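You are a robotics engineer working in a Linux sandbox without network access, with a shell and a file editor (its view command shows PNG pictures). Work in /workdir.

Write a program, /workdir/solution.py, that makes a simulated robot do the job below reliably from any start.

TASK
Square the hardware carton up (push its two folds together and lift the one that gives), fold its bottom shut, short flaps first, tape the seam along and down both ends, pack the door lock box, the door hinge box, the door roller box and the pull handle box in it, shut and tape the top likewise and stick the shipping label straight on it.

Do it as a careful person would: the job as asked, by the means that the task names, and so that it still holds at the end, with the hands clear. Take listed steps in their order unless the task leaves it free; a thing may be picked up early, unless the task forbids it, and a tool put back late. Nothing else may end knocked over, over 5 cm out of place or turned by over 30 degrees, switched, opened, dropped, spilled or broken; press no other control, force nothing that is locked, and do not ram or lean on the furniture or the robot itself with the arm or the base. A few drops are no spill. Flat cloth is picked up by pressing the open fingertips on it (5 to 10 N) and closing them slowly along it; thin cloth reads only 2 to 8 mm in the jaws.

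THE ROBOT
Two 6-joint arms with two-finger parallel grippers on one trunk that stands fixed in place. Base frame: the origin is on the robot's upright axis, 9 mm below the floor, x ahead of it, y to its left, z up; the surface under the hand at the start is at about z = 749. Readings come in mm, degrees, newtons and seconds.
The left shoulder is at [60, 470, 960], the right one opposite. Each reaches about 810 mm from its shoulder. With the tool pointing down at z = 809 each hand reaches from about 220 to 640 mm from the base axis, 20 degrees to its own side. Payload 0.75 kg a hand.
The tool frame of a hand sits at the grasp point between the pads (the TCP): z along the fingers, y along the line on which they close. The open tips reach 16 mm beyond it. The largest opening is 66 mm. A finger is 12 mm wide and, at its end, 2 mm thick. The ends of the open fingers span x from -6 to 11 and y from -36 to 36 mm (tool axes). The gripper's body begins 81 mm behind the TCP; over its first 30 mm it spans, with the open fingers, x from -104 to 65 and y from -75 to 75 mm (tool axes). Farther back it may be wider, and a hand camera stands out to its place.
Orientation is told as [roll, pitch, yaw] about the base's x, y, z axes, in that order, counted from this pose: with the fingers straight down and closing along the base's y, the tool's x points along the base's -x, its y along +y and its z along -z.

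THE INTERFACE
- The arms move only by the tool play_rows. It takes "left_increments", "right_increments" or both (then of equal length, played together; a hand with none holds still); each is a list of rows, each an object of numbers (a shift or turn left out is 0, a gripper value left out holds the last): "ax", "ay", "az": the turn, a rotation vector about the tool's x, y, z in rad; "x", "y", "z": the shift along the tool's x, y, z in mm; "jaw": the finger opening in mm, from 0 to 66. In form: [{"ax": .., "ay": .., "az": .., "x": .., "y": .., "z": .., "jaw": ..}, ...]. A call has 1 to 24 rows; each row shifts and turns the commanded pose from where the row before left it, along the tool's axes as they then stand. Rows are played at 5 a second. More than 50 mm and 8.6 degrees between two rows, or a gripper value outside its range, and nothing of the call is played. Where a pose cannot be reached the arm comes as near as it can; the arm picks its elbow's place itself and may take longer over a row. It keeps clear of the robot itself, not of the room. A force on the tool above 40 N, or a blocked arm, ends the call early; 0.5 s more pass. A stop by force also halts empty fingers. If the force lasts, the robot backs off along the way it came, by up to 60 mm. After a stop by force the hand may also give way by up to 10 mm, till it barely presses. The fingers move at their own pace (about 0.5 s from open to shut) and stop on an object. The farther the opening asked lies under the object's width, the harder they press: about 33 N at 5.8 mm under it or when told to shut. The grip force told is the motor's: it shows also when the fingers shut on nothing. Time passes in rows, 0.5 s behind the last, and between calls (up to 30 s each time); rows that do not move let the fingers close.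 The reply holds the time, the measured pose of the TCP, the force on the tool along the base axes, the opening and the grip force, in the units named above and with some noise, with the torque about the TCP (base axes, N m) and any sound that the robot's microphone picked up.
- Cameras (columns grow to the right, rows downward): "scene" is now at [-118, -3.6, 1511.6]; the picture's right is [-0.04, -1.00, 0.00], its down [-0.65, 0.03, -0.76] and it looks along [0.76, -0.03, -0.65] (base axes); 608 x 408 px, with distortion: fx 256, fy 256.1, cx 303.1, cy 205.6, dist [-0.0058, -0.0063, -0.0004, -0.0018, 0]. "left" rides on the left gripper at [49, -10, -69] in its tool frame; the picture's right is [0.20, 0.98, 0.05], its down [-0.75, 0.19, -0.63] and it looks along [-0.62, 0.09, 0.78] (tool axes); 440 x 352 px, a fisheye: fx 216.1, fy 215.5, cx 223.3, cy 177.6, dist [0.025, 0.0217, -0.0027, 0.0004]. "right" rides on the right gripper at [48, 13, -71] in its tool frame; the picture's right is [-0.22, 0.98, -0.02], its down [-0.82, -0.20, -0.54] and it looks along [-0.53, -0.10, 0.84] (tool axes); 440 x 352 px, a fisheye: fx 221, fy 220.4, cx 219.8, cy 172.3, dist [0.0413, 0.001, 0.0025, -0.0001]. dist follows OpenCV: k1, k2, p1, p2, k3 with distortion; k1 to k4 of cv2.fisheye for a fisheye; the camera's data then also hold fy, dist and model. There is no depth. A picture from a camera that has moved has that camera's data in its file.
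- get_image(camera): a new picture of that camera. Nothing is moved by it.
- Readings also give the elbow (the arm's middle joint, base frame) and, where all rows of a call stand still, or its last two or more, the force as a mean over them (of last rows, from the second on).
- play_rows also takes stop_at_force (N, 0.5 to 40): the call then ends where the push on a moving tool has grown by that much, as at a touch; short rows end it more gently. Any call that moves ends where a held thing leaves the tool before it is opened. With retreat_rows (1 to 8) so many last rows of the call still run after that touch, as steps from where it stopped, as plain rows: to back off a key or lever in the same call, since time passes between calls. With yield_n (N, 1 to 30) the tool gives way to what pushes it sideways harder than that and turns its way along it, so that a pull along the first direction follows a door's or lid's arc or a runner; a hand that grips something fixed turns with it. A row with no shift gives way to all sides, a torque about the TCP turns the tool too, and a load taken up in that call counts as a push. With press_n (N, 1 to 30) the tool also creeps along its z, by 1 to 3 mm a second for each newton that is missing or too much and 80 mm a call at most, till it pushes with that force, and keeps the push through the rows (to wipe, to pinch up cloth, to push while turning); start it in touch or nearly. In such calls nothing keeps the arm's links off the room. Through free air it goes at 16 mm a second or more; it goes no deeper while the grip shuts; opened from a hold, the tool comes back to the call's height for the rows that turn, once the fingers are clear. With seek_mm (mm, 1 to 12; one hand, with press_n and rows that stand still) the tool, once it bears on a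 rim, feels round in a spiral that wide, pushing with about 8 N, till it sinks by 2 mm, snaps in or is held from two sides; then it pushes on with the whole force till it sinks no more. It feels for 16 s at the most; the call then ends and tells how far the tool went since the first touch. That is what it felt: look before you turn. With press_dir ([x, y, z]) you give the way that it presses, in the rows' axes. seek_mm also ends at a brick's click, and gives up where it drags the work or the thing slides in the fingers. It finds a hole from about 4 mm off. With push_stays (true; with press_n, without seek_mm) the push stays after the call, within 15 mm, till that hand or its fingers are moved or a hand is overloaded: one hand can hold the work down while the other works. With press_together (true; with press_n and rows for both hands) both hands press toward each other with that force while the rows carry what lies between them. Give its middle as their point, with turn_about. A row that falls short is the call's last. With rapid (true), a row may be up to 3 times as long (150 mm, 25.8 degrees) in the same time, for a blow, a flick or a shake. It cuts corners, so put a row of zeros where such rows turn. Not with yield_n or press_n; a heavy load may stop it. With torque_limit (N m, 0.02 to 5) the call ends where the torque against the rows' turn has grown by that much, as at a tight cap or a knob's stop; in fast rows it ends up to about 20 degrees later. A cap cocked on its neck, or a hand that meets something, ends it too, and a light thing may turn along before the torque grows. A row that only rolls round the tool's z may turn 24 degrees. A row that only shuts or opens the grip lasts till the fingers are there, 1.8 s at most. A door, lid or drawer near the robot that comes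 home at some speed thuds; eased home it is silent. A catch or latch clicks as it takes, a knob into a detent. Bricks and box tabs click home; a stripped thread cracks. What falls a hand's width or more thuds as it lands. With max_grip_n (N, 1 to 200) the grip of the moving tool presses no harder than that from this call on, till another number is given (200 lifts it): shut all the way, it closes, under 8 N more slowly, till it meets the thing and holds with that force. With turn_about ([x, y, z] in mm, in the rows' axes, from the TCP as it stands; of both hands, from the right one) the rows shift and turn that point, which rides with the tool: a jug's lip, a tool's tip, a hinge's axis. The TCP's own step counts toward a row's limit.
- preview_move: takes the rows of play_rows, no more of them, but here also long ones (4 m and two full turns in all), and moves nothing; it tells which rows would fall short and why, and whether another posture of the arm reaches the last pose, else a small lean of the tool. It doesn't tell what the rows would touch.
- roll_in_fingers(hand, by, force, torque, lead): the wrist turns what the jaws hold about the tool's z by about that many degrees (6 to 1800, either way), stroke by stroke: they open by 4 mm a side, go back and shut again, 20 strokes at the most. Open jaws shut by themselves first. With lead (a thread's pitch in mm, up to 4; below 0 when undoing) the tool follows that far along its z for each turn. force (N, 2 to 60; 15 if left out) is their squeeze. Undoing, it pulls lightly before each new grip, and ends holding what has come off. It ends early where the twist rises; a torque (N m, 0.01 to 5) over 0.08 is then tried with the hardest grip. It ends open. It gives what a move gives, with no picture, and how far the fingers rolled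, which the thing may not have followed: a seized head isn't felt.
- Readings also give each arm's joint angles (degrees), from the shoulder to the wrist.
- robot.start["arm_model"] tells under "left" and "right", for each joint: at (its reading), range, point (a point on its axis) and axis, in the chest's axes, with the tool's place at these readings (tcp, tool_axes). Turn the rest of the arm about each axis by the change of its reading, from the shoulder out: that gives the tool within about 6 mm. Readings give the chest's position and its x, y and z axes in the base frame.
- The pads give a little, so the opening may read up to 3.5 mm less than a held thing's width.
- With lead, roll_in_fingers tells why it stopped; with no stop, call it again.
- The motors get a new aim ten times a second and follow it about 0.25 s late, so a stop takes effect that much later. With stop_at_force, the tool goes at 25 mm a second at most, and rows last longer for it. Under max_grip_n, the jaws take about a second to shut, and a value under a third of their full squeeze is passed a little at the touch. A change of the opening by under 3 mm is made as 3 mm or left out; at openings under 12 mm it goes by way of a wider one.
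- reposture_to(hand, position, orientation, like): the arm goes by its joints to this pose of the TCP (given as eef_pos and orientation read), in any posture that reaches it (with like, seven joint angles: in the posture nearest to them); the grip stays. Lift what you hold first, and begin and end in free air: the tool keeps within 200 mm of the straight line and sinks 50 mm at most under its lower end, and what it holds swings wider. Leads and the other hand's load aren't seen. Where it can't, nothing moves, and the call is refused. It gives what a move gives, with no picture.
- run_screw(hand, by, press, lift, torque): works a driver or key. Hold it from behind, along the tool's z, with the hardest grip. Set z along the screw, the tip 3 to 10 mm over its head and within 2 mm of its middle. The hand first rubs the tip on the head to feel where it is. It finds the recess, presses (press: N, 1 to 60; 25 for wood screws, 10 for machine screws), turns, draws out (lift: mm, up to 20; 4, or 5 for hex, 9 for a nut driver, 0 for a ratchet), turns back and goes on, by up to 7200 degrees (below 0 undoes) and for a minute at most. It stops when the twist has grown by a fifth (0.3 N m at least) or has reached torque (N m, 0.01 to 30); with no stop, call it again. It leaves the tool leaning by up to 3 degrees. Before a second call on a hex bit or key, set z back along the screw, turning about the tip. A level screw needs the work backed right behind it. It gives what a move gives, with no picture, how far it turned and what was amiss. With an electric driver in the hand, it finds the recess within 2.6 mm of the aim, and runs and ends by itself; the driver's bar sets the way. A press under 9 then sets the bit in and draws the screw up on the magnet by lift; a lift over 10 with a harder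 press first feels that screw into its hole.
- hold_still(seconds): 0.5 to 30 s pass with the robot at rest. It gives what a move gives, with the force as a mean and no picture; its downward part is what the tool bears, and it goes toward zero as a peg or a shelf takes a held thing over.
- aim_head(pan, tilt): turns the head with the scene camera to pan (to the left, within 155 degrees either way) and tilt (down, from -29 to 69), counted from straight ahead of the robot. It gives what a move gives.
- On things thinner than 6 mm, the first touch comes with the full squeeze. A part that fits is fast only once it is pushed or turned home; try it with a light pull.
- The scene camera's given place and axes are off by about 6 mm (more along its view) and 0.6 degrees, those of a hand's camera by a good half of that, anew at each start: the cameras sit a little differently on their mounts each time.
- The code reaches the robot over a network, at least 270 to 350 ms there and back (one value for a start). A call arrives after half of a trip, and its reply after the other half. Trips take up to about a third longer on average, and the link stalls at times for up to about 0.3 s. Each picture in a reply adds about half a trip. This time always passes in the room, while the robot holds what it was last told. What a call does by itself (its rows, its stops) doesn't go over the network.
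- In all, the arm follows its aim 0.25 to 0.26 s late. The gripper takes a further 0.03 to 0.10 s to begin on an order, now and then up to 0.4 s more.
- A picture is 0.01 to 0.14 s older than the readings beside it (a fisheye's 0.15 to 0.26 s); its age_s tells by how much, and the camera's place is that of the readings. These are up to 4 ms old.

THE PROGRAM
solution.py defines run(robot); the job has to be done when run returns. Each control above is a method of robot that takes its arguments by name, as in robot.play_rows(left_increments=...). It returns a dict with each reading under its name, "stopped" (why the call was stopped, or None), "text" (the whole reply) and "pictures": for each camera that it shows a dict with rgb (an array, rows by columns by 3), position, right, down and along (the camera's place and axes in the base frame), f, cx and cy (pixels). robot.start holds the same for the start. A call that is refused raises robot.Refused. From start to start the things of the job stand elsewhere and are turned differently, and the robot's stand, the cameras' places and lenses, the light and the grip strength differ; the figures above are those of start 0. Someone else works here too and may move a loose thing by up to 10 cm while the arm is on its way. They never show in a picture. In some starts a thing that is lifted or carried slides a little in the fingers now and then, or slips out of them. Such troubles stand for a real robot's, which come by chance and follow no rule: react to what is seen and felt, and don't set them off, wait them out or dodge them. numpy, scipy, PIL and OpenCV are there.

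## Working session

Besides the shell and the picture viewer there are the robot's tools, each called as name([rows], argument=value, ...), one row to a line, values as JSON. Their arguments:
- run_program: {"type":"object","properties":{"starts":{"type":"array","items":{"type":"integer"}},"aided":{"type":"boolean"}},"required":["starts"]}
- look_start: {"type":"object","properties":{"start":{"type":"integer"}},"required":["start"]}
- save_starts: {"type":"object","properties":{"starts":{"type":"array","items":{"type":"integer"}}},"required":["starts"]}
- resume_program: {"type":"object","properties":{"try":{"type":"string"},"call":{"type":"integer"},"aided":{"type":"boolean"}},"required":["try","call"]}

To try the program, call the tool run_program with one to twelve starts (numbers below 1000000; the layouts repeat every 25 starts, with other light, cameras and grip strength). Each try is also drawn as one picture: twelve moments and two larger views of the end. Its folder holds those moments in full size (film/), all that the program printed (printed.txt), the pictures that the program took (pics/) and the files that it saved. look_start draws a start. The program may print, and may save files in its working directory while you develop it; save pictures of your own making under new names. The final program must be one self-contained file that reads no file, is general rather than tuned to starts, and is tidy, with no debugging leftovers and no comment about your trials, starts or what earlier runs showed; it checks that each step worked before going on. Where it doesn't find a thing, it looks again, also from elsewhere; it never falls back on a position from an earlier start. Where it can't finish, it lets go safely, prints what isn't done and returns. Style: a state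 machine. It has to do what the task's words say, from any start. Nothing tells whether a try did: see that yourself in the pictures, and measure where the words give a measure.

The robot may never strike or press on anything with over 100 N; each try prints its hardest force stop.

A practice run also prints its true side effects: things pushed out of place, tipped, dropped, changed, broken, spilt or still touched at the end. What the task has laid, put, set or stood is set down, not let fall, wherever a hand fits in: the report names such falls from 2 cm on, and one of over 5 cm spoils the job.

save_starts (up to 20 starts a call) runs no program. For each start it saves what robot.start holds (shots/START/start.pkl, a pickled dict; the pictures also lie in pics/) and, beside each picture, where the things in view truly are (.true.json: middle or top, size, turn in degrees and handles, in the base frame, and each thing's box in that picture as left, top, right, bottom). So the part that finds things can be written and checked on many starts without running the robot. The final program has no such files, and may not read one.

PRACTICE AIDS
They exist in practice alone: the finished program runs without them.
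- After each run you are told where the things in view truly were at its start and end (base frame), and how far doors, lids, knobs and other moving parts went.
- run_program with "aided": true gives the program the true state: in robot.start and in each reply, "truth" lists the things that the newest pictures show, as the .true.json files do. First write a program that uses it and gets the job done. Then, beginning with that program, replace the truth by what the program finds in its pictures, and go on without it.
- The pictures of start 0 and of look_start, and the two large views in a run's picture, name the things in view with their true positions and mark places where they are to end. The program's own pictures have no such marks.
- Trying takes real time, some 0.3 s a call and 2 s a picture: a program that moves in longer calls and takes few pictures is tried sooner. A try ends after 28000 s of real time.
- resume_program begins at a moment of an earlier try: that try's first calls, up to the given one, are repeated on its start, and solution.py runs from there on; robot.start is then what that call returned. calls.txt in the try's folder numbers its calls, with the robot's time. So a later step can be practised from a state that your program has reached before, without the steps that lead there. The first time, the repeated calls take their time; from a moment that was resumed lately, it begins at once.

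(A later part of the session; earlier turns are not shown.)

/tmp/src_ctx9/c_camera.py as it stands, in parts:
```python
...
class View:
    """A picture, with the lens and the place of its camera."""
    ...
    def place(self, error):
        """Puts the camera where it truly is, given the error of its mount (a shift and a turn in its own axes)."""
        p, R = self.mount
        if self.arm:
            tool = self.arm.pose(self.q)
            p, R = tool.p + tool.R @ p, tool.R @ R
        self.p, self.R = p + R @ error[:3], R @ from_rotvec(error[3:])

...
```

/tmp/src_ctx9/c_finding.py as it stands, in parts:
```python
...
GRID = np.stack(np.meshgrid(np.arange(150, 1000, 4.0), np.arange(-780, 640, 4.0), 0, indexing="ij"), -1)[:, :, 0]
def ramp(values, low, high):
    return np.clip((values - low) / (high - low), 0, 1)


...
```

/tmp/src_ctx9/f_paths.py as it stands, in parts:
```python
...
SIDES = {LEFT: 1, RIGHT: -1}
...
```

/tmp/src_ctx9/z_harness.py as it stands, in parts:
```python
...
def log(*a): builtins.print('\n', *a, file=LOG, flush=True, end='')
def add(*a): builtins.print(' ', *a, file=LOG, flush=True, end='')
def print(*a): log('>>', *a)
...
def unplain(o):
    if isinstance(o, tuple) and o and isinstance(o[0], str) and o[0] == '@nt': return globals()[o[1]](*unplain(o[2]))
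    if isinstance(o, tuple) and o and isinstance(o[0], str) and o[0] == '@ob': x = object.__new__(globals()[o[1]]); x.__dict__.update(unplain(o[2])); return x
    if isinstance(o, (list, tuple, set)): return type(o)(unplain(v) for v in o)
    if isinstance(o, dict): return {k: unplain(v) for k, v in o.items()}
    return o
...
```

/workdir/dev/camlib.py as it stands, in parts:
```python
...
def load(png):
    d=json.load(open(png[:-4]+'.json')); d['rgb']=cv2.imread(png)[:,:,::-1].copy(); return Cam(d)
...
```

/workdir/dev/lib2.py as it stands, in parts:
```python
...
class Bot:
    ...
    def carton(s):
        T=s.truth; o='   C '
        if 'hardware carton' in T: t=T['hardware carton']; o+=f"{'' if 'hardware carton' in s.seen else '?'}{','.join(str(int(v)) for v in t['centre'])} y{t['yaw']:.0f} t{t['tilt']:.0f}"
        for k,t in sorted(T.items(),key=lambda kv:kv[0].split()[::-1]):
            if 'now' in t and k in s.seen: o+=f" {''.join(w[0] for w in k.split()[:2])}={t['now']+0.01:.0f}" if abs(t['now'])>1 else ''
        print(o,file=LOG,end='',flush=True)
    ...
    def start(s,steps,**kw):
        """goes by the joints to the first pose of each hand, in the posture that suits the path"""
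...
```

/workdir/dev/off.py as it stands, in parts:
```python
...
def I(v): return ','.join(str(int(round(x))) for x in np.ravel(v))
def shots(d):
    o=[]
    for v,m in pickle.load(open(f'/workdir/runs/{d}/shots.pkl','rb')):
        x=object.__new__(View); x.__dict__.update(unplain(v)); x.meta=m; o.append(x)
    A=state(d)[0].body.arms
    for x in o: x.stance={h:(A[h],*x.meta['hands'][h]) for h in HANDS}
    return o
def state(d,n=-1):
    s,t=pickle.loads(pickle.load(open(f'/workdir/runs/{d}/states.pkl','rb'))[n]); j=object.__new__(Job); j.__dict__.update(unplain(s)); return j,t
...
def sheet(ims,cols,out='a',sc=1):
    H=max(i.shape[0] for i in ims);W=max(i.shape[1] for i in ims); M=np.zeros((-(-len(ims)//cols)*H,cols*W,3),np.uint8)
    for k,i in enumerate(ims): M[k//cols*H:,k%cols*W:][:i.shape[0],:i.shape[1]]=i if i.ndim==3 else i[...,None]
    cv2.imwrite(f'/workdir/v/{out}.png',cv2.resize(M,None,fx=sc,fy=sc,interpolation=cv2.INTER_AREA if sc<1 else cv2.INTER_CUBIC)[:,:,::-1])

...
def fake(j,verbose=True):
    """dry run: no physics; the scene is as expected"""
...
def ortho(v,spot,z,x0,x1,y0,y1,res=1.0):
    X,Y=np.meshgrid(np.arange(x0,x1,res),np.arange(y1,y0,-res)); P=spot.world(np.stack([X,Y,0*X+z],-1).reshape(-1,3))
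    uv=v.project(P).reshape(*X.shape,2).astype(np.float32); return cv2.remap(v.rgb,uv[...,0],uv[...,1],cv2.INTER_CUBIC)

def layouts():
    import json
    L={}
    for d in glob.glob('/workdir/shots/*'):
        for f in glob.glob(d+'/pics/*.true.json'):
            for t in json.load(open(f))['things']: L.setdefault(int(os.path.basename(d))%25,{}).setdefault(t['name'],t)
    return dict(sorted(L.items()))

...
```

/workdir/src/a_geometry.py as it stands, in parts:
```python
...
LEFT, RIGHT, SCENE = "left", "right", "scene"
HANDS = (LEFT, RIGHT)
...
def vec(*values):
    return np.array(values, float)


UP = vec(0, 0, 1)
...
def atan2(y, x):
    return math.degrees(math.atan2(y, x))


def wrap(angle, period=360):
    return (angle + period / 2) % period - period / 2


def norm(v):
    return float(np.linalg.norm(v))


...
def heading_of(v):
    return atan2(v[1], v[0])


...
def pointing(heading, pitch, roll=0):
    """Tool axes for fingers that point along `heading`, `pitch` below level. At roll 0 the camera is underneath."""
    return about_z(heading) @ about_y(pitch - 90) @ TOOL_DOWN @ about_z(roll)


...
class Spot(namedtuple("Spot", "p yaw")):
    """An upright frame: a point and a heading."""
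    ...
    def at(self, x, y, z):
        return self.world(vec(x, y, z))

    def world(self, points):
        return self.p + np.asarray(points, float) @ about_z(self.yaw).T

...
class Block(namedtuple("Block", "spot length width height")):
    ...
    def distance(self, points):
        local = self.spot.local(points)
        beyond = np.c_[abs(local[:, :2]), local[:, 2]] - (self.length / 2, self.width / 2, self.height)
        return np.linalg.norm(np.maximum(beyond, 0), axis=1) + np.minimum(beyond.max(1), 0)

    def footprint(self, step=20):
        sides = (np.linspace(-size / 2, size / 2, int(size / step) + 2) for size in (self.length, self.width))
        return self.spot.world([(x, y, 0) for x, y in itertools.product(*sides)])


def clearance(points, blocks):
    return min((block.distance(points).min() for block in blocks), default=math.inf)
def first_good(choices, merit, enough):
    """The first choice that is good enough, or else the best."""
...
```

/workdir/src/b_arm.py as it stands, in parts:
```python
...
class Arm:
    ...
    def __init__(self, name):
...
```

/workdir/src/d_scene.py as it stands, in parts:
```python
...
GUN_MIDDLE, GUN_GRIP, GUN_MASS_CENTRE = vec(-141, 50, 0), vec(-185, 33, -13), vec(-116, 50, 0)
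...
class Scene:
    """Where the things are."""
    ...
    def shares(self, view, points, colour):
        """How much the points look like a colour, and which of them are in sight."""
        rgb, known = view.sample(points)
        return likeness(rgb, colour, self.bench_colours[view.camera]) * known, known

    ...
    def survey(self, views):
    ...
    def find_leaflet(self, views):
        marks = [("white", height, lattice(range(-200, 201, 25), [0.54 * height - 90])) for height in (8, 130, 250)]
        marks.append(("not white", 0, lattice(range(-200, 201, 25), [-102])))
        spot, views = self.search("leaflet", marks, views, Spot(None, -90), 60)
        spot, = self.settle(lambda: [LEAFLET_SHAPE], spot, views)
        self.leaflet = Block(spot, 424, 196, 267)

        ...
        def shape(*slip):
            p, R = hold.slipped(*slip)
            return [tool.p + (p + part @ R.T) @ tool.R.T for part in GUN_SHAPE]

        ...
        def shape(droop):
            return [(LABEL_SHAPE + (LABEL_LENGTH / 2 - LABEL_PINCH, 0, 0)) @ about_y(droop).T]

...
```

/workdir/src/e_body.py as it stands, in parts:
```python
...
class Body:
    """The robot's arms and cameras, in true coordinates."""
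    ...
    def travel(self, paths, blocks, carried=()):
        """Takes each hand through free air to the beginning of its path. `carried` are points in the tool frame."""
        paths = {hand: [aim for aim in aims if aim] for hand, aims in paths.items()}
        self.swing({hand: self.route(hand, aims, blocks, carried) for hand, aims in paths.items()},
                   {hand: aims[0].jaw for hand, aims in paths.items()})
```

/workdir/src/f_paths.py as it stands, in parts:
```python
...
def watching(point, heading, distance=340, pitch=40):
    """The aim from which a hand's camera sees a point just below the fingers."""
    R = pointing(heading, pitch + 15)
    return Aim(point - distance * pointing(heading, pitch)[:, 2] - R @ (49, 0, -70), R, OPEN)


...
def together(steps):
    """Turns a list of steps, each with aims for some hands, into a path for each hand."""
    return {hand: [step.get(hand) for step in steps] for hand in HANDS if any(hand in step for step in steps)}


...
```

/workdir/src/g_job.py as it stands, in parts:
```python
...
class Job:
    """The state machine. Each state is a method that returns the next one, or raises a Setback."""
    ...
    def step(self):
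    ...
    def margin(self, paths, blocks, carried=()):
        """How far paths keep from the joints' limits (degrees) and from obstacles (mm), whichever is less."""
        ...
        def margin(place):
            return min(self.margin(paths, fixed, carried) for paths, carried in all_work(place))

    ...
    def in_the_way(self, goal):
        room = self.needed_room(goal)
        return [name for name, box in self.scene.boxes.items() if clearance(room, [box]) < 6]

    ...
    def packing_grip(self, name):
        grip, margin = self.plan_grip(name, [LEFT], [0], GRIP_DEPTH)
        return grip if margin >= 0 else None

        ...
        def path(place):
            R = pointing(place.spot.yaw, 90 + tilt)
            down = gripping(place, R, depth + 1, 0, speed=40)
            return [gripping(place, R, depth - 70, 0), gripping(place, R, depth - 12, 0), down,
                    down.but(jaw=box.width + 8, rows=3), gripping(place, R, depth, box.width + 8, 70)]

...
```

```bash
        self.body.move(paths)
        scene.carton, scene.skew = goal, 0
        return "true_up"

    # ---- shutting and taping

    def fold_short_flaps(self):
        body, scene, carton = self.body, self.scene, self.locate_carton()
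        if max(scene.flaps[1::2]) > 30:
            return "fold_long_flaps"
        fold, ease = shutting_short_flaps(carton, {LEFT: 100 if self.packed else 124, RIGHT: 124})
        self.travel(fold)
        if self.has_moved(scene.find_carton, carton):
            return "fold_short_flaps"
        body.move(fold, 50)
        body.wait(8)
        body.move(ease, 80)
        scene.flaps[::2] = 90, 82
        return "fold_long_flaps"

    def begin_long_flap(self, hand):
        """Folds a long flap half way. Returns the carton, and the path that shuts the flap."""
        carton = self.locate_carton([hand])
        number = 2 + SIDES[hand]
        angle = self.scene.flaps[number]
        if angle < -10:
            path = {hand: raising_long_flap(carton, hand)}
            self.travel(path)
            self.body.move(path, 50)
        begin, rest = shutting_long_flap(carton, hand, angle)
        self.travel({hand: begin + rest})
        self.body.move({hand: begin}, 40)
        self.scene.flaps[number] = 90
        return carton, rest

    def fold_long_flaps(self):
        """The right hand holds its flap down till the left one lies across both."""
        body = self.body
        first, rest = self.begin_long_flap(RIGHT)
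        off_short_flap = body.aim(LEFT).shifted(120 * UP - 70 * first.x, speed=120) if body.tip(LEFT)[2] < first.p[2] + 80 else None
        body.move({LEFT: [off_short_flap], RIGHT: [rest[0] if off_short_flap is None else None, *rest]}, 40)
        body.move({RIGHT: [over_long_flap(first, RIGHT, 75), over_long_flap(first, RIGHT, 55),
                           over_long_flap(first, RIGHT, 48, up=12), on_top(first, RIGHT, 25, -30, up=60),
                           on_top(first, RIGHT, 25, -27, 5), on_top(first, RIGHT, 25, -27, 12, rows=3)]}, 60)
        carton, rest = self.begin_long_flap(LEFT)
        body.move({LEFT: rest}, 40)
        body.move({LEFT: [over_long_flap(carton, LEFT, 90, 14)],
                   RIGHT: [on_top(first, RIGHT, 25, -27, rows=3), on_top(first, RIGHT, 25, -27, up=20),
                           on_top(first, RIGHT, 45, -80, up=70, speed=150)]}, 40)
        self.locate_carton([RIGHT])
        if body.tip(LEFT)[2] - carton.p[2] > SHUT_END + 12 or min(self.scene.flaps) < 55:
            raise Setback("the flaps are not shut")
        return "take_gun"

    def gun_path(self, gun):
        grip = Spot(gun.world(GUN_GRIP), gun.yaw)
        paths = (raising_gun(Spot(grip.turned(turn).world(-GUN_GRIP), gun.yaw + turn), steepness)
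                 for turn in (0, 5, -5, 10, -10) for steepness in (50, SWIVEL))
        return first_good(paths, lambda aims: self.margin({RIGHT: [*aims, aims[-1].shifted(40 * UP)]}, self.scene.fixtures()), 2)

    def take_gun(self):
        body, scene, gun = self.body, self.scene, self.scene.gun
        if self.hold:
            return "tape"
        path = self.gun_path(gun)
        self.travel({RIGHT: [path[0].shifted(100 * UP, jaw=OPEN), *path]})
        try:
            scene.find_gun(body.look(SCENE, RIGHT), gun)
        except Setback:
            self.locate(scene.find_gun, vec(430, -300, scene.bench), [RIGHT], pitch=55)
        if scene.gun.apart(gun) > 20:
            return "take_gun"
        self.gun_place = self.gun_place or scene.gun
        grip, *rise = self.gun_path(scene.gun)
        self.travel({RIGHT: [grip.shifted(80 * UP, jaw=50), grip, *rise]})
        body.move({RIGHT: [grip.shifted(40 * UP, jaw=50), grip.but(jaw=50, speed=60), grip.but(rows=7)]}, max_grip_n=10)
        if not 17 < body.gap(RIGHT) < 28:
            body.move({RIGHT: [grip.but(jaw=OPEN, rows=3)]})
            raise Setback("the tape gun's handle is not between the fingers")
        body.move({RIGHT: rise}, 70)
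        body.move({RIGHT: [rise[-1].but(rows=3)]}, max_grip_n=200)
        self.hold = GUN_HOLD
        body.arms[RIGHT].load = GUN_WEIGHT, self.hold.p + self.hold.R @ GUN_MASS_CENTRE
        body.move({RIGHT: [rise[-1].shifted(40 * UP)]}, 70)
        return "tape"

    def tape(self):
        body, scene = self.body, self.scene
        carton, pressing = scene.carton, body.aim(LEFT)
        self.travel({RIGHT: sum(taping(carton, self.hold), [])}, carried=self.hold.outline(), skip=["gun"])
        self.hold = scene.find_hold(body.look(SCENE, RIGHT), body.pose(RIGHT), self.hold)
        first, _, _ = taping(carton, self.hold)
        body.move({RIGHT: first[:2]})
        body.move({RIGHT: first[2:4], LEFT: [None, pressing.but(force=2 * carton.x - 14 * UP)]}, 30)
        body.move({RIGHT: first[4:8]}, 30)
        body.move({RIGHT: first[8:], LEFT: [None, pressing.but(force=-14 * UP)]}, 30)
        body.move({LEFT: [pressing.but(rows=2), pressing.shifted(20 * UP), on_top(carton, LEFT, 0, -55, up=20),
                          on_top(carton, LEFT, 0, -55, 12, rows=4)]}, 60)
        _, rest, cut = taping(carton, self.hold)
        body.move({RIGHT: rest[:1]}, 40)
        body.move({RIGHT: rest[1:2], LEFT: [on_top(carton, LEFT, 0, -55, 14, push=2)]}, 30)
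        for away in (4, 9, 15):
            body.move({RIGHT: [rolling(carton, self.hold, EDGE, 0, 70, 49, away=away, rows=2),
                               rolling(carton, self.hold, EDGE, 9, 90, 51, away=away, lift=-1, rows=3)]}, 30)
            if body.above_aim(RIGHT) < 7:
                break
        body.move({RIGHT: rest[2:3]}, 30)
        body.move({RIGHT: rest[3:]}, 30)
        body.move({RIGHT: cut}, 70)
        body.move({LEFT: [on_top(carton, LEFT, 0, -55, rows=2), on_top(carton, LEFT, 0, -70, up=60)]})
        return "put_gun_back"

    def put_gun_back(self):
        body, scene = self.body, self.scene
        if self.hold:
            top, *sink = self.gun_path(self.gun_place)[::-1]
            self.travel({RIGHT: [top.shifted(40 * UP), top, *sink]}, carried=self.hold.outline(), skip=["gun"])
            body.move({RIGHT: [top.shifted(15 * UP), top.but(speed=30)]})
            body.arms[RIGHT].load = self.hold = None
            body.move({RIGHT: [top.but(rows=3), *sink]}, 70, max_grip_n=10)
            body.move({RIGHT: [sink[-1].but(jaw=50, rows=4), sink[-1].shifted(100 * UP, jaw=OPEN)]}, max_grip_n=200)
            scene.find_gun(body.look(SCENE, RIGHT), self.gun_place)
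        return "check_tape"

    def check_tape(self):
        scene, carton = self.scene, self.scene.carton
        aims = {hand: first_good((watching(carton.at(-100 * side, 0, 30), carton.yaw + heading, 260, pitch)
                                  for pitch in (32, 42) for heading in ((-20, -35) if hand == LEFT else (130, 122))),
                                 lambda aim: self.margin({hand: [aim]}, scene.obstacles()), 8) for hand, side in SIDES.items()}
        self.travel(together([aims]))
        views = self.body.look(SCENE, *HANDS)
        scene.find_carton(views)
        if min(scene.tape_cover(views)) < 0.6 or min(scene.flaps[1::2]) < 65:
            print("The tape does not cover the seam and both ends; taping again.")
            self.setbacks["check_tape"] += 2
            return "fold_long_flaps"
        self.steps_done += 1
        return "take_label" if self.packed else "turn_over"

    # ---- packing

    def turn_over(self):
        body, scene = self.body, self.scene
        carton, goal = self.locate_carton(), self.work_place.raised(SHUT_END)
        take, turn, leave = turning_over(carton, goal)
        self.travel(take, turn, leave)
        if self.has_moved(scene.find_carton, carton):
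            return "turn_over"
        body.move(take)
        body.move(turn, 70)
        scene.carton, scene.upright, scene.flaps = goal, True, [0] * 4
        body.move(leave, 60)
        return "spread_flaps"

    def spread_flaps(self):
        """The hand is as wide as the carton, so the long flaps are bent outward."""
        scene, carton = self.scene, self.locate_carton()
        if max(scene.flaps[1::2]) < -17:
            self.travel({RIGHT: [watching(carton.p, 85, 440, 35)]})
            return "pack"
        bend, leave = spreading(carton)
        self.travel(bend, leave)
        if not self.has_moved(scene.find_carton, carton):
            self.body.move(bend, 50)
            self.body.wait(4)
            self.body.move(leave, 60)
            scene.flaps[1::2] = -25, -25
        return "spread_flaps"

    def pack(self):
        body, scene = self.body, self.scene
        if len(self.packed) == len(STACKS):
            self.steps_done += 1
            return "fold_short_flaps"
        name = next(name for name in STACKS if name not in self.packed)
        grip = self.packing_grip(name)
        if not grip:
            if self.take_box(self.plan_grip(name, [LEFT], (8, 16, 24, 30, 36), scene.boxes[name].height * 0.55)[0]):
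                self.park_box()
        elif self.take_box(grip):
            box, (lateral, below) = scene.boxes[name], STACKS[name]
            base = scene.boxes[below].height if below else 0
            self.travel({LEFT: lowering(scene.carton, box, lateral, base, GRIP_DEPTH)}, carried=held_corners(box, GRIP_DEPTH), skip=[name])
            *path, down = lowering(scene.find_carton(body.look(SCENE, RIGHT)), box, lateral, base, GRIP_DEPTH)
            body.move({LEFT: path}, 90)
            body.arms[LEFT].load = None
            body.move({LEFT: [down.but(rows=4)]})
            self.check_box_grip()
            if body.above_aim(LEFT) > 15:
                raise Setback(f"the {name} does not go down into the carton")
            self.packed.append(name)
            self.box_grip, jaw = None, min(OPEN, body.gap(LEFT) + 9)
            scene.boxes[name] = box._replace(spot=scene.on_bench(scene.carton, STACK_X, lateral))
            body.move({LEFT: [down.but(jaw=jaw, rows=4), down.shifted(-30 * down.R[:, 2], jaw=jaw, speed=50),
                              *(aim.but(jaw=jaw) for aim in path[1::-1])]})
        return "pack"

    # ---- the label

    def take_label(self):
        body, scene = self.body, self.scene
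        place, label = label_place(self.locate_carton()), scene.label
        blocks = [block for block in scene.obstacles("carton", *self.packed) if block.distance(label.p[None]) > 5]
        grips = [LabelGrip(slant, tilt, roll) for tilt in (22, 30, 38, 46) for slant in (35, 50, 20, 65) for roll in (90, -90)]
        grip = self.label_grip = first_good(grips, lambda grip: min(
            self.margin({RIGHT: path}, blocks) for path in (grip.taking(label), grip.laying(place) + grip.leaving(place))), 8)
        self.travel({RIGHT: grip.taking(label), LEFT: [watching(place.p, -75, 240, 40)]})
        if scene.find_label(body.look(SCENE, RIGHT)).apart(label) > 15:
            return "take_label"
        body.move({RIGHT: grip.taking(label)})
        return "lay_label"

    def lay_label(self):
        """The far end goes down first, and the left hand tacks it before the right one lets go."""
        body, scene, grip = self.body, self.scene, self.label_grip
        place = label_place(scene.carton)
        self.travel({RIGHT: grip.laying(place)}, carried=prism(lattice((-70, 70), (-30, 30)), 110, 110))
        pinch = Spot(body.tip(RIGHT), place.yaw)
        held = scene.find_held_label(body.look(SCENE, *HANDS), pinch)
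        turned = place.turned(pinch.yaw - held.yaw)
        aimed = Spot(turned.at(*-pinch.local(held.at(LABEL_LENGTH / 2 - LABEL_PINCH, 0, 0))[:2], 0)
                     + (LABEL_LENGTH / 2 - LABEL_PINCH) * turned.x, turned.yaw)
        self.travel({LEFT: [on_top(scene.carton, LEFT, -35, -30, up=70), *tacking(place)]})
        body.move({RIGHT: grip.laying(aimed)}, 30)
        body.move({LEFT: tacking(place)}, 60)
        for aim in grip.leaving(aimed):
            body.move({RIGHT: [aim]})
        body.move({LEFT: tacking(place)[1::-1]}, 60)
        return "smooth_label"

    def smooth_label(self):
        body, scene = self.body, self.scene

        def find(views):
            return scene.find_stuck_label(views, label_place(scene.find_carton(views)))

        paths = smoothing(scene.carton, self.locate(find, scene.carton.p, pitch=55))
        self.travel(paths)
        body.move(paths, 50)
        body.move({hand: [body.aim(hand).but(rows=3), body.aim(hand).shifted(60 * UP)] for hand in HANDS}, 60)
        askew = wrap(self.locate(find, scene.carton.p, pitch=55).yaw - scene.carton.yaw, 180)
        print(f"The label is {abs(askew):.1f} degrees off the seam's line.")
        self.steps_done += abs(askew) < 8
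        return "finish"

    def finish(self):
        if self.box_grip:
            self.park_box()
        self.put_gun_back()
        self.rest(*HANDS)


def run(robot):
    Job(robot).run()
E
./ed a <<'E'
import functools
=>
import contextlib
import copy
import functools
====
import namedtuple
=>
import Counter, namedtuple
====
default=math.inf)



=>
default=math.inf)


E
./ed e <<'E'
    def gap(self
=>
    def above_aim(self, hand):
        return self.pose(hand).p[2] - self.aim(hand).p[2]

    def gap(self
E
./ed b <<'E'
def tip_at(
=>
def swept(aims, carried=()):
    """Points that the hand passes through, with those that it carries (given in the tool frame)."""
    return np.vstack([np.r_[hand_points(aim, aim.jaw), aim.p + np.reshape(carried, (-1, 3)) @ aim.R.T] for aim in aims])


def tip_at(
E
./ed d <<'E'
STACK_X = -30
=>
STACK_X, BOX_WEIGHT = -30, 3.5
====
        height = SHUT_END if self.upright else OPEN_END
=>
        height = SHUT_END if self.upright else OPEN_END
        loose = not self.upright and max(self.flaps) < 60
E
./ed f <<'E'
def standing_up(tube, goal, slant, swing):
=>
def standing_up(tube, skew, goal, slant, swing):
====
    middle = tube.at(0, 0, (WIDTH + CARD) / 2)
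=>
    upper_wall = WIDTH / 2 * vec(-sin(skew), 0, cos(skew))
====
        p = middle + (goal.p - middle) * t
        p[2] = tube.p[2] + (WIDTH + CARD) / 2 * cos(90 * t) + OPEN_END * sin(90 * t) + lift
        return Aim(p + R @ (vec(-0.3 * slant, -107, WIDTH / 2) - back
=>
        p = tube.p + (goal.p - tube.p) * t
        p[2] = tube.p[2] + (upper_wall[2] + CARD / 2) * cos(90 * t) + OPEN_END * sin(90 * t) + lift
        return Aim(p + R @ (upper_wall + (-0.3 * slant, -107, 0) - back
====
class LabelGrip(
=>
def all_work(place):
    """The paths of the work on the carton where it stands at this place, each with the points that the hand carries."""
    upright, upended, box = place.raised(SHUT_END), place.raised(OPEN_END), Block(place, *BOXES["door lock box"][1])
    work = [truing(upended, 0, upended), joined(turning_over(upended, upright)), joined(spreading(upright)),
            {hand: raising_long_flap(upright, hand) for hand in HANDS},
            *({LEFT: lowering(upright, box, lateral, 0, 0)} for lateral, _ in STACKS.values())]
    for carton in (upright, upended):
        work += [joined(shutting_short_flaps(carton, dict.fromkeys(HANDS, 124))),
                 {hand: sum(shutting_long_flap(carton, hand), []) for hand in HANDS}]
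    return [*((paths, ()) for paths in work),
            *(({RIGHT: sum(taping(carton, GUN_HOLD), [])}, GUN_HOLD.outline()) for carton in (upright, upended))]


class LabelGrip(
E
cat > dev/dl.py <<'E'
"""dry run of whole layouts"""
exec(open('/workdir/dev/off.py').read())
L=layouts(); import builtins
def scene_of(k):
    T=L[k]; s=Scene(); s.bench=T['door lock box']['foot_top_z'][0]
    blk=lambda t:Block(Spot(vec(*t['centre'][:2],s.bench),t['yaw']),*t['size'])
    s.boxes={n:blk(T[n]) for n in BOXES if n in T}
    for i,n in enumerate(BOXES): s.boxes.setdefault(n,Block(Spot(vec(350+60*i,480,s.bench),90),*BOXES[n][1]))
    s.leaflet=blk(T['leaflet']) if 'leaflet' in T else Block(Spot(vec(800,0,s.bench),-90),424,196,267)
    t=T.get('red tape gun',L[5]['red tape gun']); s.gun=Spot(Spot(vec(*t['centre'][:2],s.bench+29),t['yaw']).world(-GUN_MIDDLE),t['yaw'])
    t=T['shipping label']; s.label=Spot(vec(*t['centre']),t['yaw']+90)
    t=T['hardware carton']; f=Spot(vec(*t['centre'][:2],s.bench),t['yaw']); s.flat=Spot(f.at(WIDTH/2,0,0),f.yaw)
    return s
for k in map(int,sys.argv[1].split(',')):
    j=Job.__new__(Job); B=state('056_start5')[0].body; _B=Body; Body_=Body; Body=lambda r:B; j.__init__(None); Body=Body_; j.scene=scene_of(k); fake(j,len(sys.argv)>2); j.state='plan_work_place'
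    Scene.tape_cover=lambda s,v:[1]; Scene.find_held_label=lambda s,v,p:p.turned(3); Scene.find_stuck_label=lambda s,v,n:n; Body.tip=lambda s,h:s.aim(h).p+TIP*s.aim(h).R[:,2]
    Job.withdraw=lambda s,h:0; Job.check_box_grip=lambda s:0; msgs=[]; print=lambda *a:msgs.append(' '.join(map(str,a))) if len(sys.argv)<3 else builtins.print(*a); t0=time.time(); j.run(); print=builtins.print
    print(k,I(j.work_place.p[:2]),j.work_place.yaw,f"park{j.visits['make_room']-1} pack{j.visits['pack']-1}",j.label_grip and tuple(j.label_grip),{s:w for s,w in j.worst.items() if w[0]<3 or w[1]>20 or w[2]<(5 if s!='take_label' else -20)},[m for m in dict.fromkeys(msgs) if 'degrees off' not in m and 'is done' not in m],f"{time.time()-t0:.0f}s",flush=True)
E
(python3 dev/dl.py 0,1,2,3,4,5,6,7,8,9 > /tmp/a.txt 2>&1 & python3 dev/dl.py 10,11,12,13,14,15,16,17,18,19 > /tmp/b.txt 2>&1; wait); cat /tmp/a.txt /tmp/b.txt | cut -c1-400
```

```text
0 352,-20 -24 park14 pack-1 None {} ['Not done: square up the carton; shut and tape the bottom; pack the boxes; shut and tape the top; stick on the label'] 7s
1 360,-5 -32 park1 pack4 (20, 38, 90) {'put_gun_back': [2, 9, 14]} [] 3s
2 360,-5 -32 park3 pack4 (35, 46, 90) {} [] 3s
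3 344,25 -32 park1 pack4 (20, 38, 90) {'slide_flat': [13, 11, -2], 'pack': [1, 7, 77]} [] 7s
Traceback (most recent call last):
  File "/workdir/dev/dl.py", line 15, in <module>
    j=Job.__new__(Job); B=state('056_start5')[0].body; _B=Body; Body_=Body; Body=lambda r:B; j.__init__(None); Body=Body_; j.scene=scene_of(k); fake(j,len(sys.argv)>2); j.state='plan_work_place'
                                                                                                                                   ~~~~~~~~^^^
  File "/workdir/dev/dl.py", line 12, in scene_of
    t=T['hardware carton']; f=Spot(vec(*t['centre'][:2],s.bench),t['yaw']); s.flat=Spot(f.at(WIDTH/2,0,0),f.yaw)
      ~^^^^^^^^^^^^^^^^^^^
KeyError: 'hardware carton'
10 360,-5 -32 park4 pack4 (20, 46, 90) {'take_gun': [19, 10, 2], 'put_gun_back': [6, 9, -23]} [] 3s
11 360,-5 -32 park2 pack4 (20, 38, 90) {} [] 3s
Traceback (most recent call last):
  File "/workdir/dev/dl.py", line 15, in <module>
    j=Job.__new__(Job); B=state('056_start5')[0].body; _B=Body; Body_=Body; Body=lambda r:B; j.__init__(None); Body=Body_; j.scene=scene_of(k); fake(j,len(sys.argv)>2); j.state='plan_work_place'
                                                                                                                                   ~~~~~~~~^^^
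  File "/workdir/dev/dl.py", line 12, in scene_of
    t=T['hardware carton']; f=Spot(vec(*t['centre'][:2],s.bench),t['yaw']); s.flat=Spot(f.at(WIDTH/2,0,0),f.yaw)
      ~^^^^^^^^^^^^^^^^^^^
KeyError: 'hardware carton'
```

```bash
cd /workdir && ./ed dev/dl.py <<'E'
def scene_of(k):
=>
def scene_of(k):
    for r in sorted(glob.glob('/workdir/runs/*'))[::-1]:
        r=os.path.basename(r)
        if int(r[:3])>=56 and int(r.split('start')[1])%25==k and '== plan_' in open(f'/workdir/runs/{r}/log.txt').read()[:6000] and '== calib' in open(f'/workdir/runs/{r}/log.txt').read():
            f=f'/tmp/sc_{r}.pkl'
            if not os.path.exists(f): os.system(f'''python3 -c "exec(open('/workdir/dev/off.py').read()); s=Scene(); s.survey([v for v in shots('{r}') if v.meta['state']=='calibrate']); pickle.dump(s,open('{f}','wb'))"''')
            return pickle.load(open(f,'rb'))
E
python3 - <<'E'
import sys; sys.argv=['x','']; exec(open('/workdir/dev/dl.py').read().split('for k in map')[0])
j=Job.__new__(Job); B=state('056_start5')[0].body; Body_=Body; Body=lambda r:B; j.__init__(None); Body=Body_; j.scene=scene_of(0); fake(j,False); j.state='plan_work_place'; Job.check_box_grip=lambda s:0
for i in range(7):
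    j.step(); print(j.state,j.squaring_place,j.squaring_place and j.in_the_way(j.squaring_place),[f"{I(b.spot.p[:2])},{b.spot.yaw:.0f}{'' if j.packing_grip(n) else '!'}" for n,b in j.scene.boxes.items()])
print(j.scene.flat)
E
(python3 dev/dl.py 2,3,5,6,8 > /tmp/a.txt 2>&1 & python3 dev/dl.py 10,12,15,17,18 > /tmp/b.txt 2>&1; wait); cat /tmp/a.txt /tmp/b.txt | cut -c1-400
```

```text
plan_squaring None None ['386,393,-174', '589,417,0', '343,303,-27', '615,177,74!']
make_room Spot(p=array([415.,  60., 749.]), yaw=-90) ['door roller box'] ['386,393,-174', '589,417,0', '343,303,-27', '615,177,74!']
make_room Spot(p=array([415.,  60., 749.]), yaw=-90) [] ['386,393,-174', '589,417,0', '470,460,-45', '615,177,74!']
make_room Spot(p=array([415.,  60., 749.]), yaw=-90) ['pull handle box'] ['386,393,-174', '589,417,0', '470,460,-45', '505,320,-45']
make_room Spot(p=array([415.,  60., 749.]), yaw=-90) ['pull handle box'] ['386,393,-174', '589,417,0', '470,460,-45', '505,320,-45']
make_room Spot(p=array([415.,  60., 749.]), yaw=-90) ['pull handle box'] ['386,393,-174', '589,417,0', '470,460,-45', '505,320,-45']
make_room Spot(p=array([415.,  60., 749.]), yaw=-90) ['pull handle box'] ['386,393,-174', '589,417,0', '470,460,-45', '505,320,-45']
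Spot(p=array([418.9,  60.3, 749. ]), yaw=-56.0)
2 360,-5 -32 park3 pack4 (35, 46, 90) {} [] 3s
3 344,25 -32 park1 pack4 (20, 38, 90) {'slide_flat': [13, 11, -2], 'pack': [1, 7, 77]} [] 8s
5 352,-5 -28 park2 pack4 (20, 38, 90) {'put_gun_back': [0, 9, 84]} [] 4s
6 360,-5 -32 park2 pack4 (20, 46, 90) {} [] 3s
8 344,10 -24 park2 pack4 (20, 38, 90) {'stand_up': [0, 11, 25], 'fold_short_flaps': [-5, 11, 62], 'put_gun_back': [2, 9, 129], 'pack': [0, 9, 58]} [] 7s
10 360,-5 -32 park4 pack4 (20, 46, 90) {'take_gun': [19, 10, 2], 'put_gun_back': [6, 9, -23]} [] 3s
Traceback (most recent call last):
  File "/workdir/dev/dl.py", line 21, in <module>
    j=Job.__new__(Job); B=state('056_start5')[0].body; _B=Body; Body_=Body; Body=lambda r:B; j.__init__(None); Body=Body_; j.scene=scene_of(k); fake(j,len(sys.argv)>2); j.state='plan_work_place'
                                                                                                                                   ~~~~~~~~^^^
  File "/workdir/dev/dl.py", line 18, in scene_of
    t=T['hardware carton']; f=Spot(vec(*t['centre'][:2],s.bench),t['yaw']); s.flat=Spot(f.at(WIDTH/2,0,0),f.yaw)
      ~^^^^^^^^^^^^^^^^^^^
KeyError: 'hardware carton'
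```

```bash
cd /workdir && sed -i "s/ and '== plan_' in open(f'\/workdir\/runs\/{r}\/log.txt').read()\[:6000\]//" dev/dl.py && python3 dev/dl.py 10 v | grep -A1 'gun' | cut -c1-100 | head -30; python3 dev/dl.py 12,15,17,18 | cut -c1-300;  python3 - <<'E'
exec(open('/workdir/dev/off.py').read())
L=layouts(); o=[]
for k in range(20):
    s=pickle.load(open(f'shots/{k}/start.pkl','rb')); v=View(SCENE,s['pictures'][SCENE],{}); z=L[k]['door lock box']['foot_top_z'][0]
    im=ortho(v,Spot(vec(0,0,z),-90),0,-840,840,150,1000,6); im[:,40]=255; im[:,240]=255; o.append(im)
sheet(o,5)
E
```

```text
take_gun  |r n14 m32(q5) d10 c85
take_gun  |r n1 m32(q5) d5 c109
take_gun  |r n13 m31(q2) d5 c66
take_gun  |r n16 m19(q5) d3 c66
take_gun  |r n3 m19(q5) d0 c167
take_gun  |r n3 m19(q5) d2 c167
tape  |r n23 m19(q5) d8 c153
--
put_gun_back  |r n28 m7(q4) d10 c191
put_gun_back  |r n5 m19(q5) d2 c167
put_gun_back  |r n19 m19(q5) d3 c66
put_gun_back  |r n9 m31(q2) d5 c66
check_tape  |l n16 m24(q3) d7 c159 |r n10 m32(q5) d5 c72
--
take_gun  |r n14 m32(q5) d10 c75
take_gun  |r n1 m32(q5) d5 c109
take_gun  |r n13 m31(q2) d5 c66
take_gun  |r n16 m19(q5) d3 c66
take_gun  |r n3 m19(q5) d0 c167
take_gun  |r n3 m19(q5) d2 c167
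tape  |r n25 m19(q5) d8 c188
--
put_gun_back  |r n27 m15(q4) d9 c191
put_gun_back  |r n5 m19(q5) d2 c167
put_gun_back  |r n19 m19(q5) d3 c66
put_gun_back  |r n9 m31(q2) d5 c66
check_tape  |l n12 m25(q2) d7 c86 |r n9 m32(q5) d5 c59
12 360,-5 -32 park2 pack4 (20, 38, 90) {'slide_flat': [-164, 26, 41], 'put_gun_back': [0, 10, 62]} [] 3s
15 360,-5 -32 park3 pack4 (35, 46, -90) {'make_room': [0, 8, 1], 'put_gun_back': [0, 12, 180]} [] 3s
17 344,25 -28 park4 pack4 (20, 38, 90) {'slide_flat': [-120, 19, 42], 'stand_up': [0, 12, 10], 'fold_short_flaps': [2, 12, 56], 'tape': [2, 8, 67], 'spread_flaps': [0, 12, 14]} [] 8s
18 360,-5 -32 park2 pack4 (35, 46, 90) {'slide_flat': [-145, 17, 11], 'tape': [0, 10, 60]} [] 7s
```

View /workdir/v/a.png

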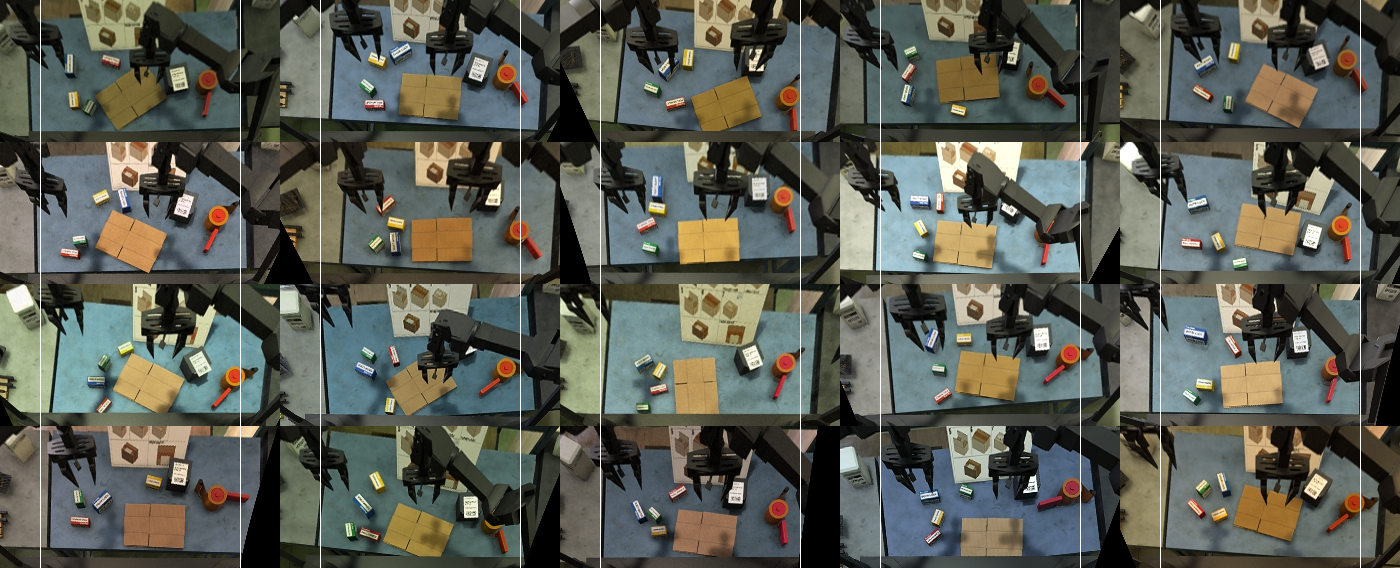

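```bash
cd /workdir && ./ed src/c_finding.py <<'E'
    if colour == "white":
=>
    if colour == "bench":
        return ramp(np.linalg.norm(tint, axis=-1), 0.16, 0.08) * ramp(shade, 0.4, 0.55)
    if colour == "white":
E
./ed d <<'E'
    def search(self
=>
    def colour_map(self, colour, height, views):
        """How much each cell of the grid, at a height above the bench, looks like a colour."""
        grid = GRID + (self.bench + height) * UP
        weights = [np.minimum(1, 400 / np.linalg.norm(grid - view.p, axis=-1)) ** 2 for view in views]
        seen, known = sum(weight * np.array(self.shares(view, grid, colour)) for view, weight in zip(views, weights))
        return (seen + 0.01) / (known + 0.05)

    def search(self
====
        maps = []
...
< 0] = 0
=>
        free = math.prod(block.distance(GRID.reshape(-1, 3)).reshape(GRID.shape[:2]) >= 0 for block in avoid)
        maps = [free * self.colour_map(colour, height, views) for colour, height, _ in marks]
====
        self.find_leaflet(views)
=>
        bare = cv2.erode((self.colour_map("bench", 0, views) > 0.6).astype(np.uint8), np.ones((5, 5)))
        _, areas, sizes, _ = cv2.connectedComponentsWithStats(bare)
        self.bench_outline = cv2.convexHull(GRID[areas == 1 + sizes[1:, -1].argmax(), :2].astype(np.float32))
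        self.find_leaflet(views)
====
        self.bench = None
=>
        self.bench = self.bench_outline = None
====
    def fixtures(self):
=>
    def inside_edge(self, point):
        """How far a point lies within the bench's edge."""
        return cv2.pointPolygonTest(self.bench_outline, point[:2].tolist(), True)

    def fixtures(self):
E
./ed g <<'E'
            gap = clearance(wide.footprint(), others)
=>
            gap = min(clearance(wide.footprint(), others), scene.inside_edge(place.spot.p) - 40)
====
range(330, 580, 35)
=>
range(295, 580, 35)
====
range(250, 461, 35)
=>
range(250, 566, 35)
E
rm /tmp/sc_*; sed -i "s/    return s$/    s.bench_outline=np.float32([[230,-600],[230,560],[900,560],[900,-600]]); return s/" dev/dl.py
python3 dev/dl.py 12,17,18 v | grep 'slide\|^[0-9]' | cut -c1-200; python3 dev/dl.py 2,3,5,6,8,10,15 >/dev/null; python3 - <<'E'
exec(open('/workdir/dev/off.py').read())
for f in sorted(glob.glob('/tmp/sc_*')):
    s=pickle.load(open(f,'rb')); print(f[8:-4],[round(450+s.inside_edge(vec(x,450,0))) for x in (430,600)],round(330-s.inside_edge(vec(330,300,0))),end='; ')
E
```

```text
slide_flat  |l n11 m54(q2) d5 c148 |r n16 m41(q4) d4 c151
slide_flat  |l n12 m46(q1) d10 c120 |r n5 m43(q1) d10 c70
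slide_flat  |l n64 m38(q1) d12 c103 |r n64 m-164(q3) d26 c57
slide_flat  |l n12 m46(q1) d10 c113 |r n39 m-164(q3) d12 c79
slide_flat  |l n13 m42(q1) d10 c158 |r n5 m40(q1) d9 c94
slide_flat  |l n25 m34(q1) d10 c147 |r n25 m25(q1) d11 c41
slide_flat  |l n14 m42(q1) d9 c129 |r n5 m32(q1) d8 c65
12 360,-5 -32 park2 pack4 (20, 38, 90) {'slide_flat': [-164, 26, 41], 'put_gun_back': [0, 10, 62]} [] 3s
slide_flat  |l n14 m39(q2) d5 c145 |r n14 m41(q4) d5 c143
slide_flat  |l n5 m46(q1) d10 c69 |r n12 m47(q1) d10 c80
slide_flat  |l n57 m-120(q3) d19 c55 |r n57 m2(q3) d12 c42
slide_flat  |l n28 m-120(q3) d11 c119 |r n20 m2(q3) d8 c59
17 344,25 -28 park4 pack4 (20, 38, 90) {'slide_flat': [-120, 19, 42], 'stand_up': [0, 12, 10], 'fold_short_flaps': [2, 12, 56], 'tape': [2, 8, 67], 'spread_flaps': [0, 12, 14]} [] 8s
slide_flat  |l n15 m48(q2) d4 c122 |r n12 m41(q4) d6 c117
slide_flat  |l n6 m42(q1) d9 c30 |r n7 m35(q2) d8 c54
slide_flat  |l n54 m-145(q3) d17 c11 |r n54 m28(q3) d10 c41
slide_flat  |l n37 m-145(q3) d11 c111 |r n16 m28(q3) d9 c77
18 360,-5 -32 park2 pack4 (35, 46, 90) {'slide_flat': [-145, 17, 11], 'tape': [0, 10, 60]} [] 7s
057_start10 [514, 496] 200; 057_start12 [566, 556] 212; 057_start15 [519, 515] 281; 057_start17 [572, 567] 193; 057_start18 [547, 564] 178; 057_start2 [472, 454] 261; 057_start6 [457, 448] 274; 057_start8 [608, 601] 243; 058_start3 [137, 71] 489; 059_start5 [46, 71] 641; 
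```

```bash
cd /workdir && ./ed d <<'E'
        _, areas, sizes, _ = cv2.connectedComponentsWithStats(bare)
...
astype(np.float32))
=>
        _, areas = cv2.connectedComponents(bare)
        ahead = areas[(bare > 0) & (abs(GRID[..., 0] - 520) < 200) & (abs(GRID[..., 1]) < 430)]
        self.bench_outline = cv2.convexHull(GRID[np.isin(areas, ahead), :2].astype(np.float32))
E
./ed b <<'E'
            if way[-1] is None:
=>
            if way[-1] is None or abs(way[-1]).max() > 195:
E
./ed f <<'E'
def sliding(flat, goal):
=>
def sliding(flat, goal, pitch):
====
pointing(-55 * side, 55)
=>
pointing(-55 * side, pitch)
E
./ed g <<'E'
        paths = sliding(flat, stop)
=>
        paths = {hand: self.easiest(hand, (sliding(flat, stop, pitch)[hand] for pitch in (58, 68, 78, 48))) for hand in HANDS}
====
    # ---- getting ready
=>
    def easiest(self, hand, paths):
        return first_good(paths, lambda aims: self.margin({hand: aims}, self.scene.fixtures()), 8)

    # ---- getting ready
====
        aims = {hand: first_good((watching(
...
        self.travel(together([aims]))
=>
        self.travel({hand: self.easiest(hand, ([watching(carton.at(-100 * SIDES[hand], 0, 30), carton.yaw + heading, 260, pitch)]
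                                               for pitch in (32, 42) for heading in headings))
                     for hand, headings in ((LEFT, (-20, -35)), (RIGHT, (130, 122)))})
E
rm /tmp/sc_*; (python3 dev/dl.py 0,2,3,5,6,8,9 > /tmp/a.txt 2>&1 & python3 dev/dl.py 10,12,15,17,18,16 > /tmp/b.txt 2>&1; wait); cat /tmp/a.txt /tmp/b.txt | cut -c1-300; python3 - <<'E'
exec(open('/workdir/dev/off.py').read())
for f in sorted(glob.glob('/tmp/sc_*')):
    s=pickle.load(open(f,'rb')); print(f[8:-4],[round(450+s.inside_edge(vec(x,450,0))) for x in (430,600)],round(330-s.inside_edge(vec(330,300,0))),end='; ')
E
```

```text
0 352,-20 -24 park2 pack4 (35, 38, 90) {'square': [17, 8, -47], 'stand_up': [24, 8, -33], 'put_gun_back': [1, 9, 74], 'smooth_label': [37, 9, 0]} [] 8s
2 360,-5 -32 park3 pack4 (35, 46, 90) {} [] 3s
3 344,25 -32 park1 pack4 (20, 38, 90) {'stand_up': [0, 12, 11]} [] 8s
5 352,-5 -28 park2 pack4 (20, 38, 90) {'put_gun_back': [0, 9, 84]} [] 4s
6 360,-5 -32 park2 pack4 (20, 38, 90) {'pack': [0, 9, 94]} [] 3s
8 344,10 -24 park2 pack4 (35, 38, 90) {'stand_up': [0, 11, 26], 'fold_short_flaps': [-6, 11, 63]} [] 7s
9 360,-5 -32 park2 pack4 (20, 46, 90) {} [] 3s
10 360,-5 -32 park4 pack4 (35, 46, 90) {} [] 3s
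12 360,-5 -32 park2 pack4 (20, 38, 90) {'put_gun_back': [0, 10, 62]} [] 3s
15 360,-5 -32 park3 pack4 (35, 46, -90) {'make_room': [0, 8, 1], 'put_gun_back': [0, 12, 180]} [] 3s
17 344,25 -28 park4 pack4 (20, 38, 90) {'stand_up': [0, 12, 10], 'fold_short_flaps': [2, 12, 56], 'tape': [2, 8, 67], 'spread_flaps': [0, 12, 14]} [] 8s
18 360,-5 -32 park2 pack4 (35, 46, 90) {'tape': [0, 10, 60]} [] 7s
16 360,-5 -32 park3 pack4 (20, 38, 90) {'stand_up': [0, 12, 25]} [] 5s
057_start10 [514, 496] 200; 057_start12 [566, 556] 212; 057_start15 [519, 515] 281; 057_start17 [572, 567] 193; 057_start18 [547, 564] 178; 057_start2 [472, 454] 261; 057_start6 [457, 448] 274; 057_start8 [608, 601] 243; 058_start3 [618, 636] 264; 059_start5 [613, 616] 244; 
```

```bash
cd /workdir && ./ed z <<'E'
    if isinstance(o, dict): return {k: unplain(v) for k, v in o.items()}
=>
    if isinstance(o, dict): return {k: Counter(v) if k in ('visits', 'setbacks') else unplain(v) for k, v in o.items()}
====
Body.call, Body.look, Job.step = call, look, step
=>
Body.call, Body.look, Job.step = call, look, step
def watch_find(kind):
    f = getattr(Scene, 'find_' + kind)
    def g(self, *a, **k):
        r = f(self, *a, **k); T = DEV['truth']; t = None; more = ''
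        with contextlib.suppress(Exception):
            s = r.spot if kind == 'box' else r
            if kind in ('carton', 'flat', 'tube'):
                c, R, w = DEV['carton']; t = Spot(c, heading_of(R[:, 0])); more = '' if kind == 'flat' else f" s{self.skew:.0f}" + (f" {I(self.flaps)}" if kind == 'carton' else '')
            elif kind == 'gun': t = Spot(Spot(vec(*T['red tape gun']['centre']), T['red tape gun']['yaw']).world(-GUN_MIDDLE), T['red tape gun']['yaw'])
            elif kind == 'hold': add(f"{{hold {I(r.p)} a{atan2(r.R[0, 0], r.R[2, 0]):.0f}}}")
            else:
                x = T[a[0] if kind == 'box' else 'shipping label']; t = Spot(vec(*x['centre']), x['yaw'] + 90 * (kind != 'box'))
                if kind == 'held_label': t = Spot(t.at(-38, 0, 0), t.yaw)
            if t: add(f"{{{kind} {I((s.p - t.p)[:2])} {wrap(s.yaw - t.yaw, 180):.0f}°{more}}}")
        return r
    setattr(Scene, 'find_' + kind, g)
for _k in ('carton', 'flat', 'tube', 'gun', 'hold', 'box', 'label', 'held_label', 'stuck_label'): watch_find(_k)
_cover = Scene.tape_cover
def cover(self, v): r = _cover(self, v); add(f"{{tape {I(100 * np.array(r))}}}"); return r
Scene.tape_cover = cover
E
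./mk away
```

```text
(no output)
```

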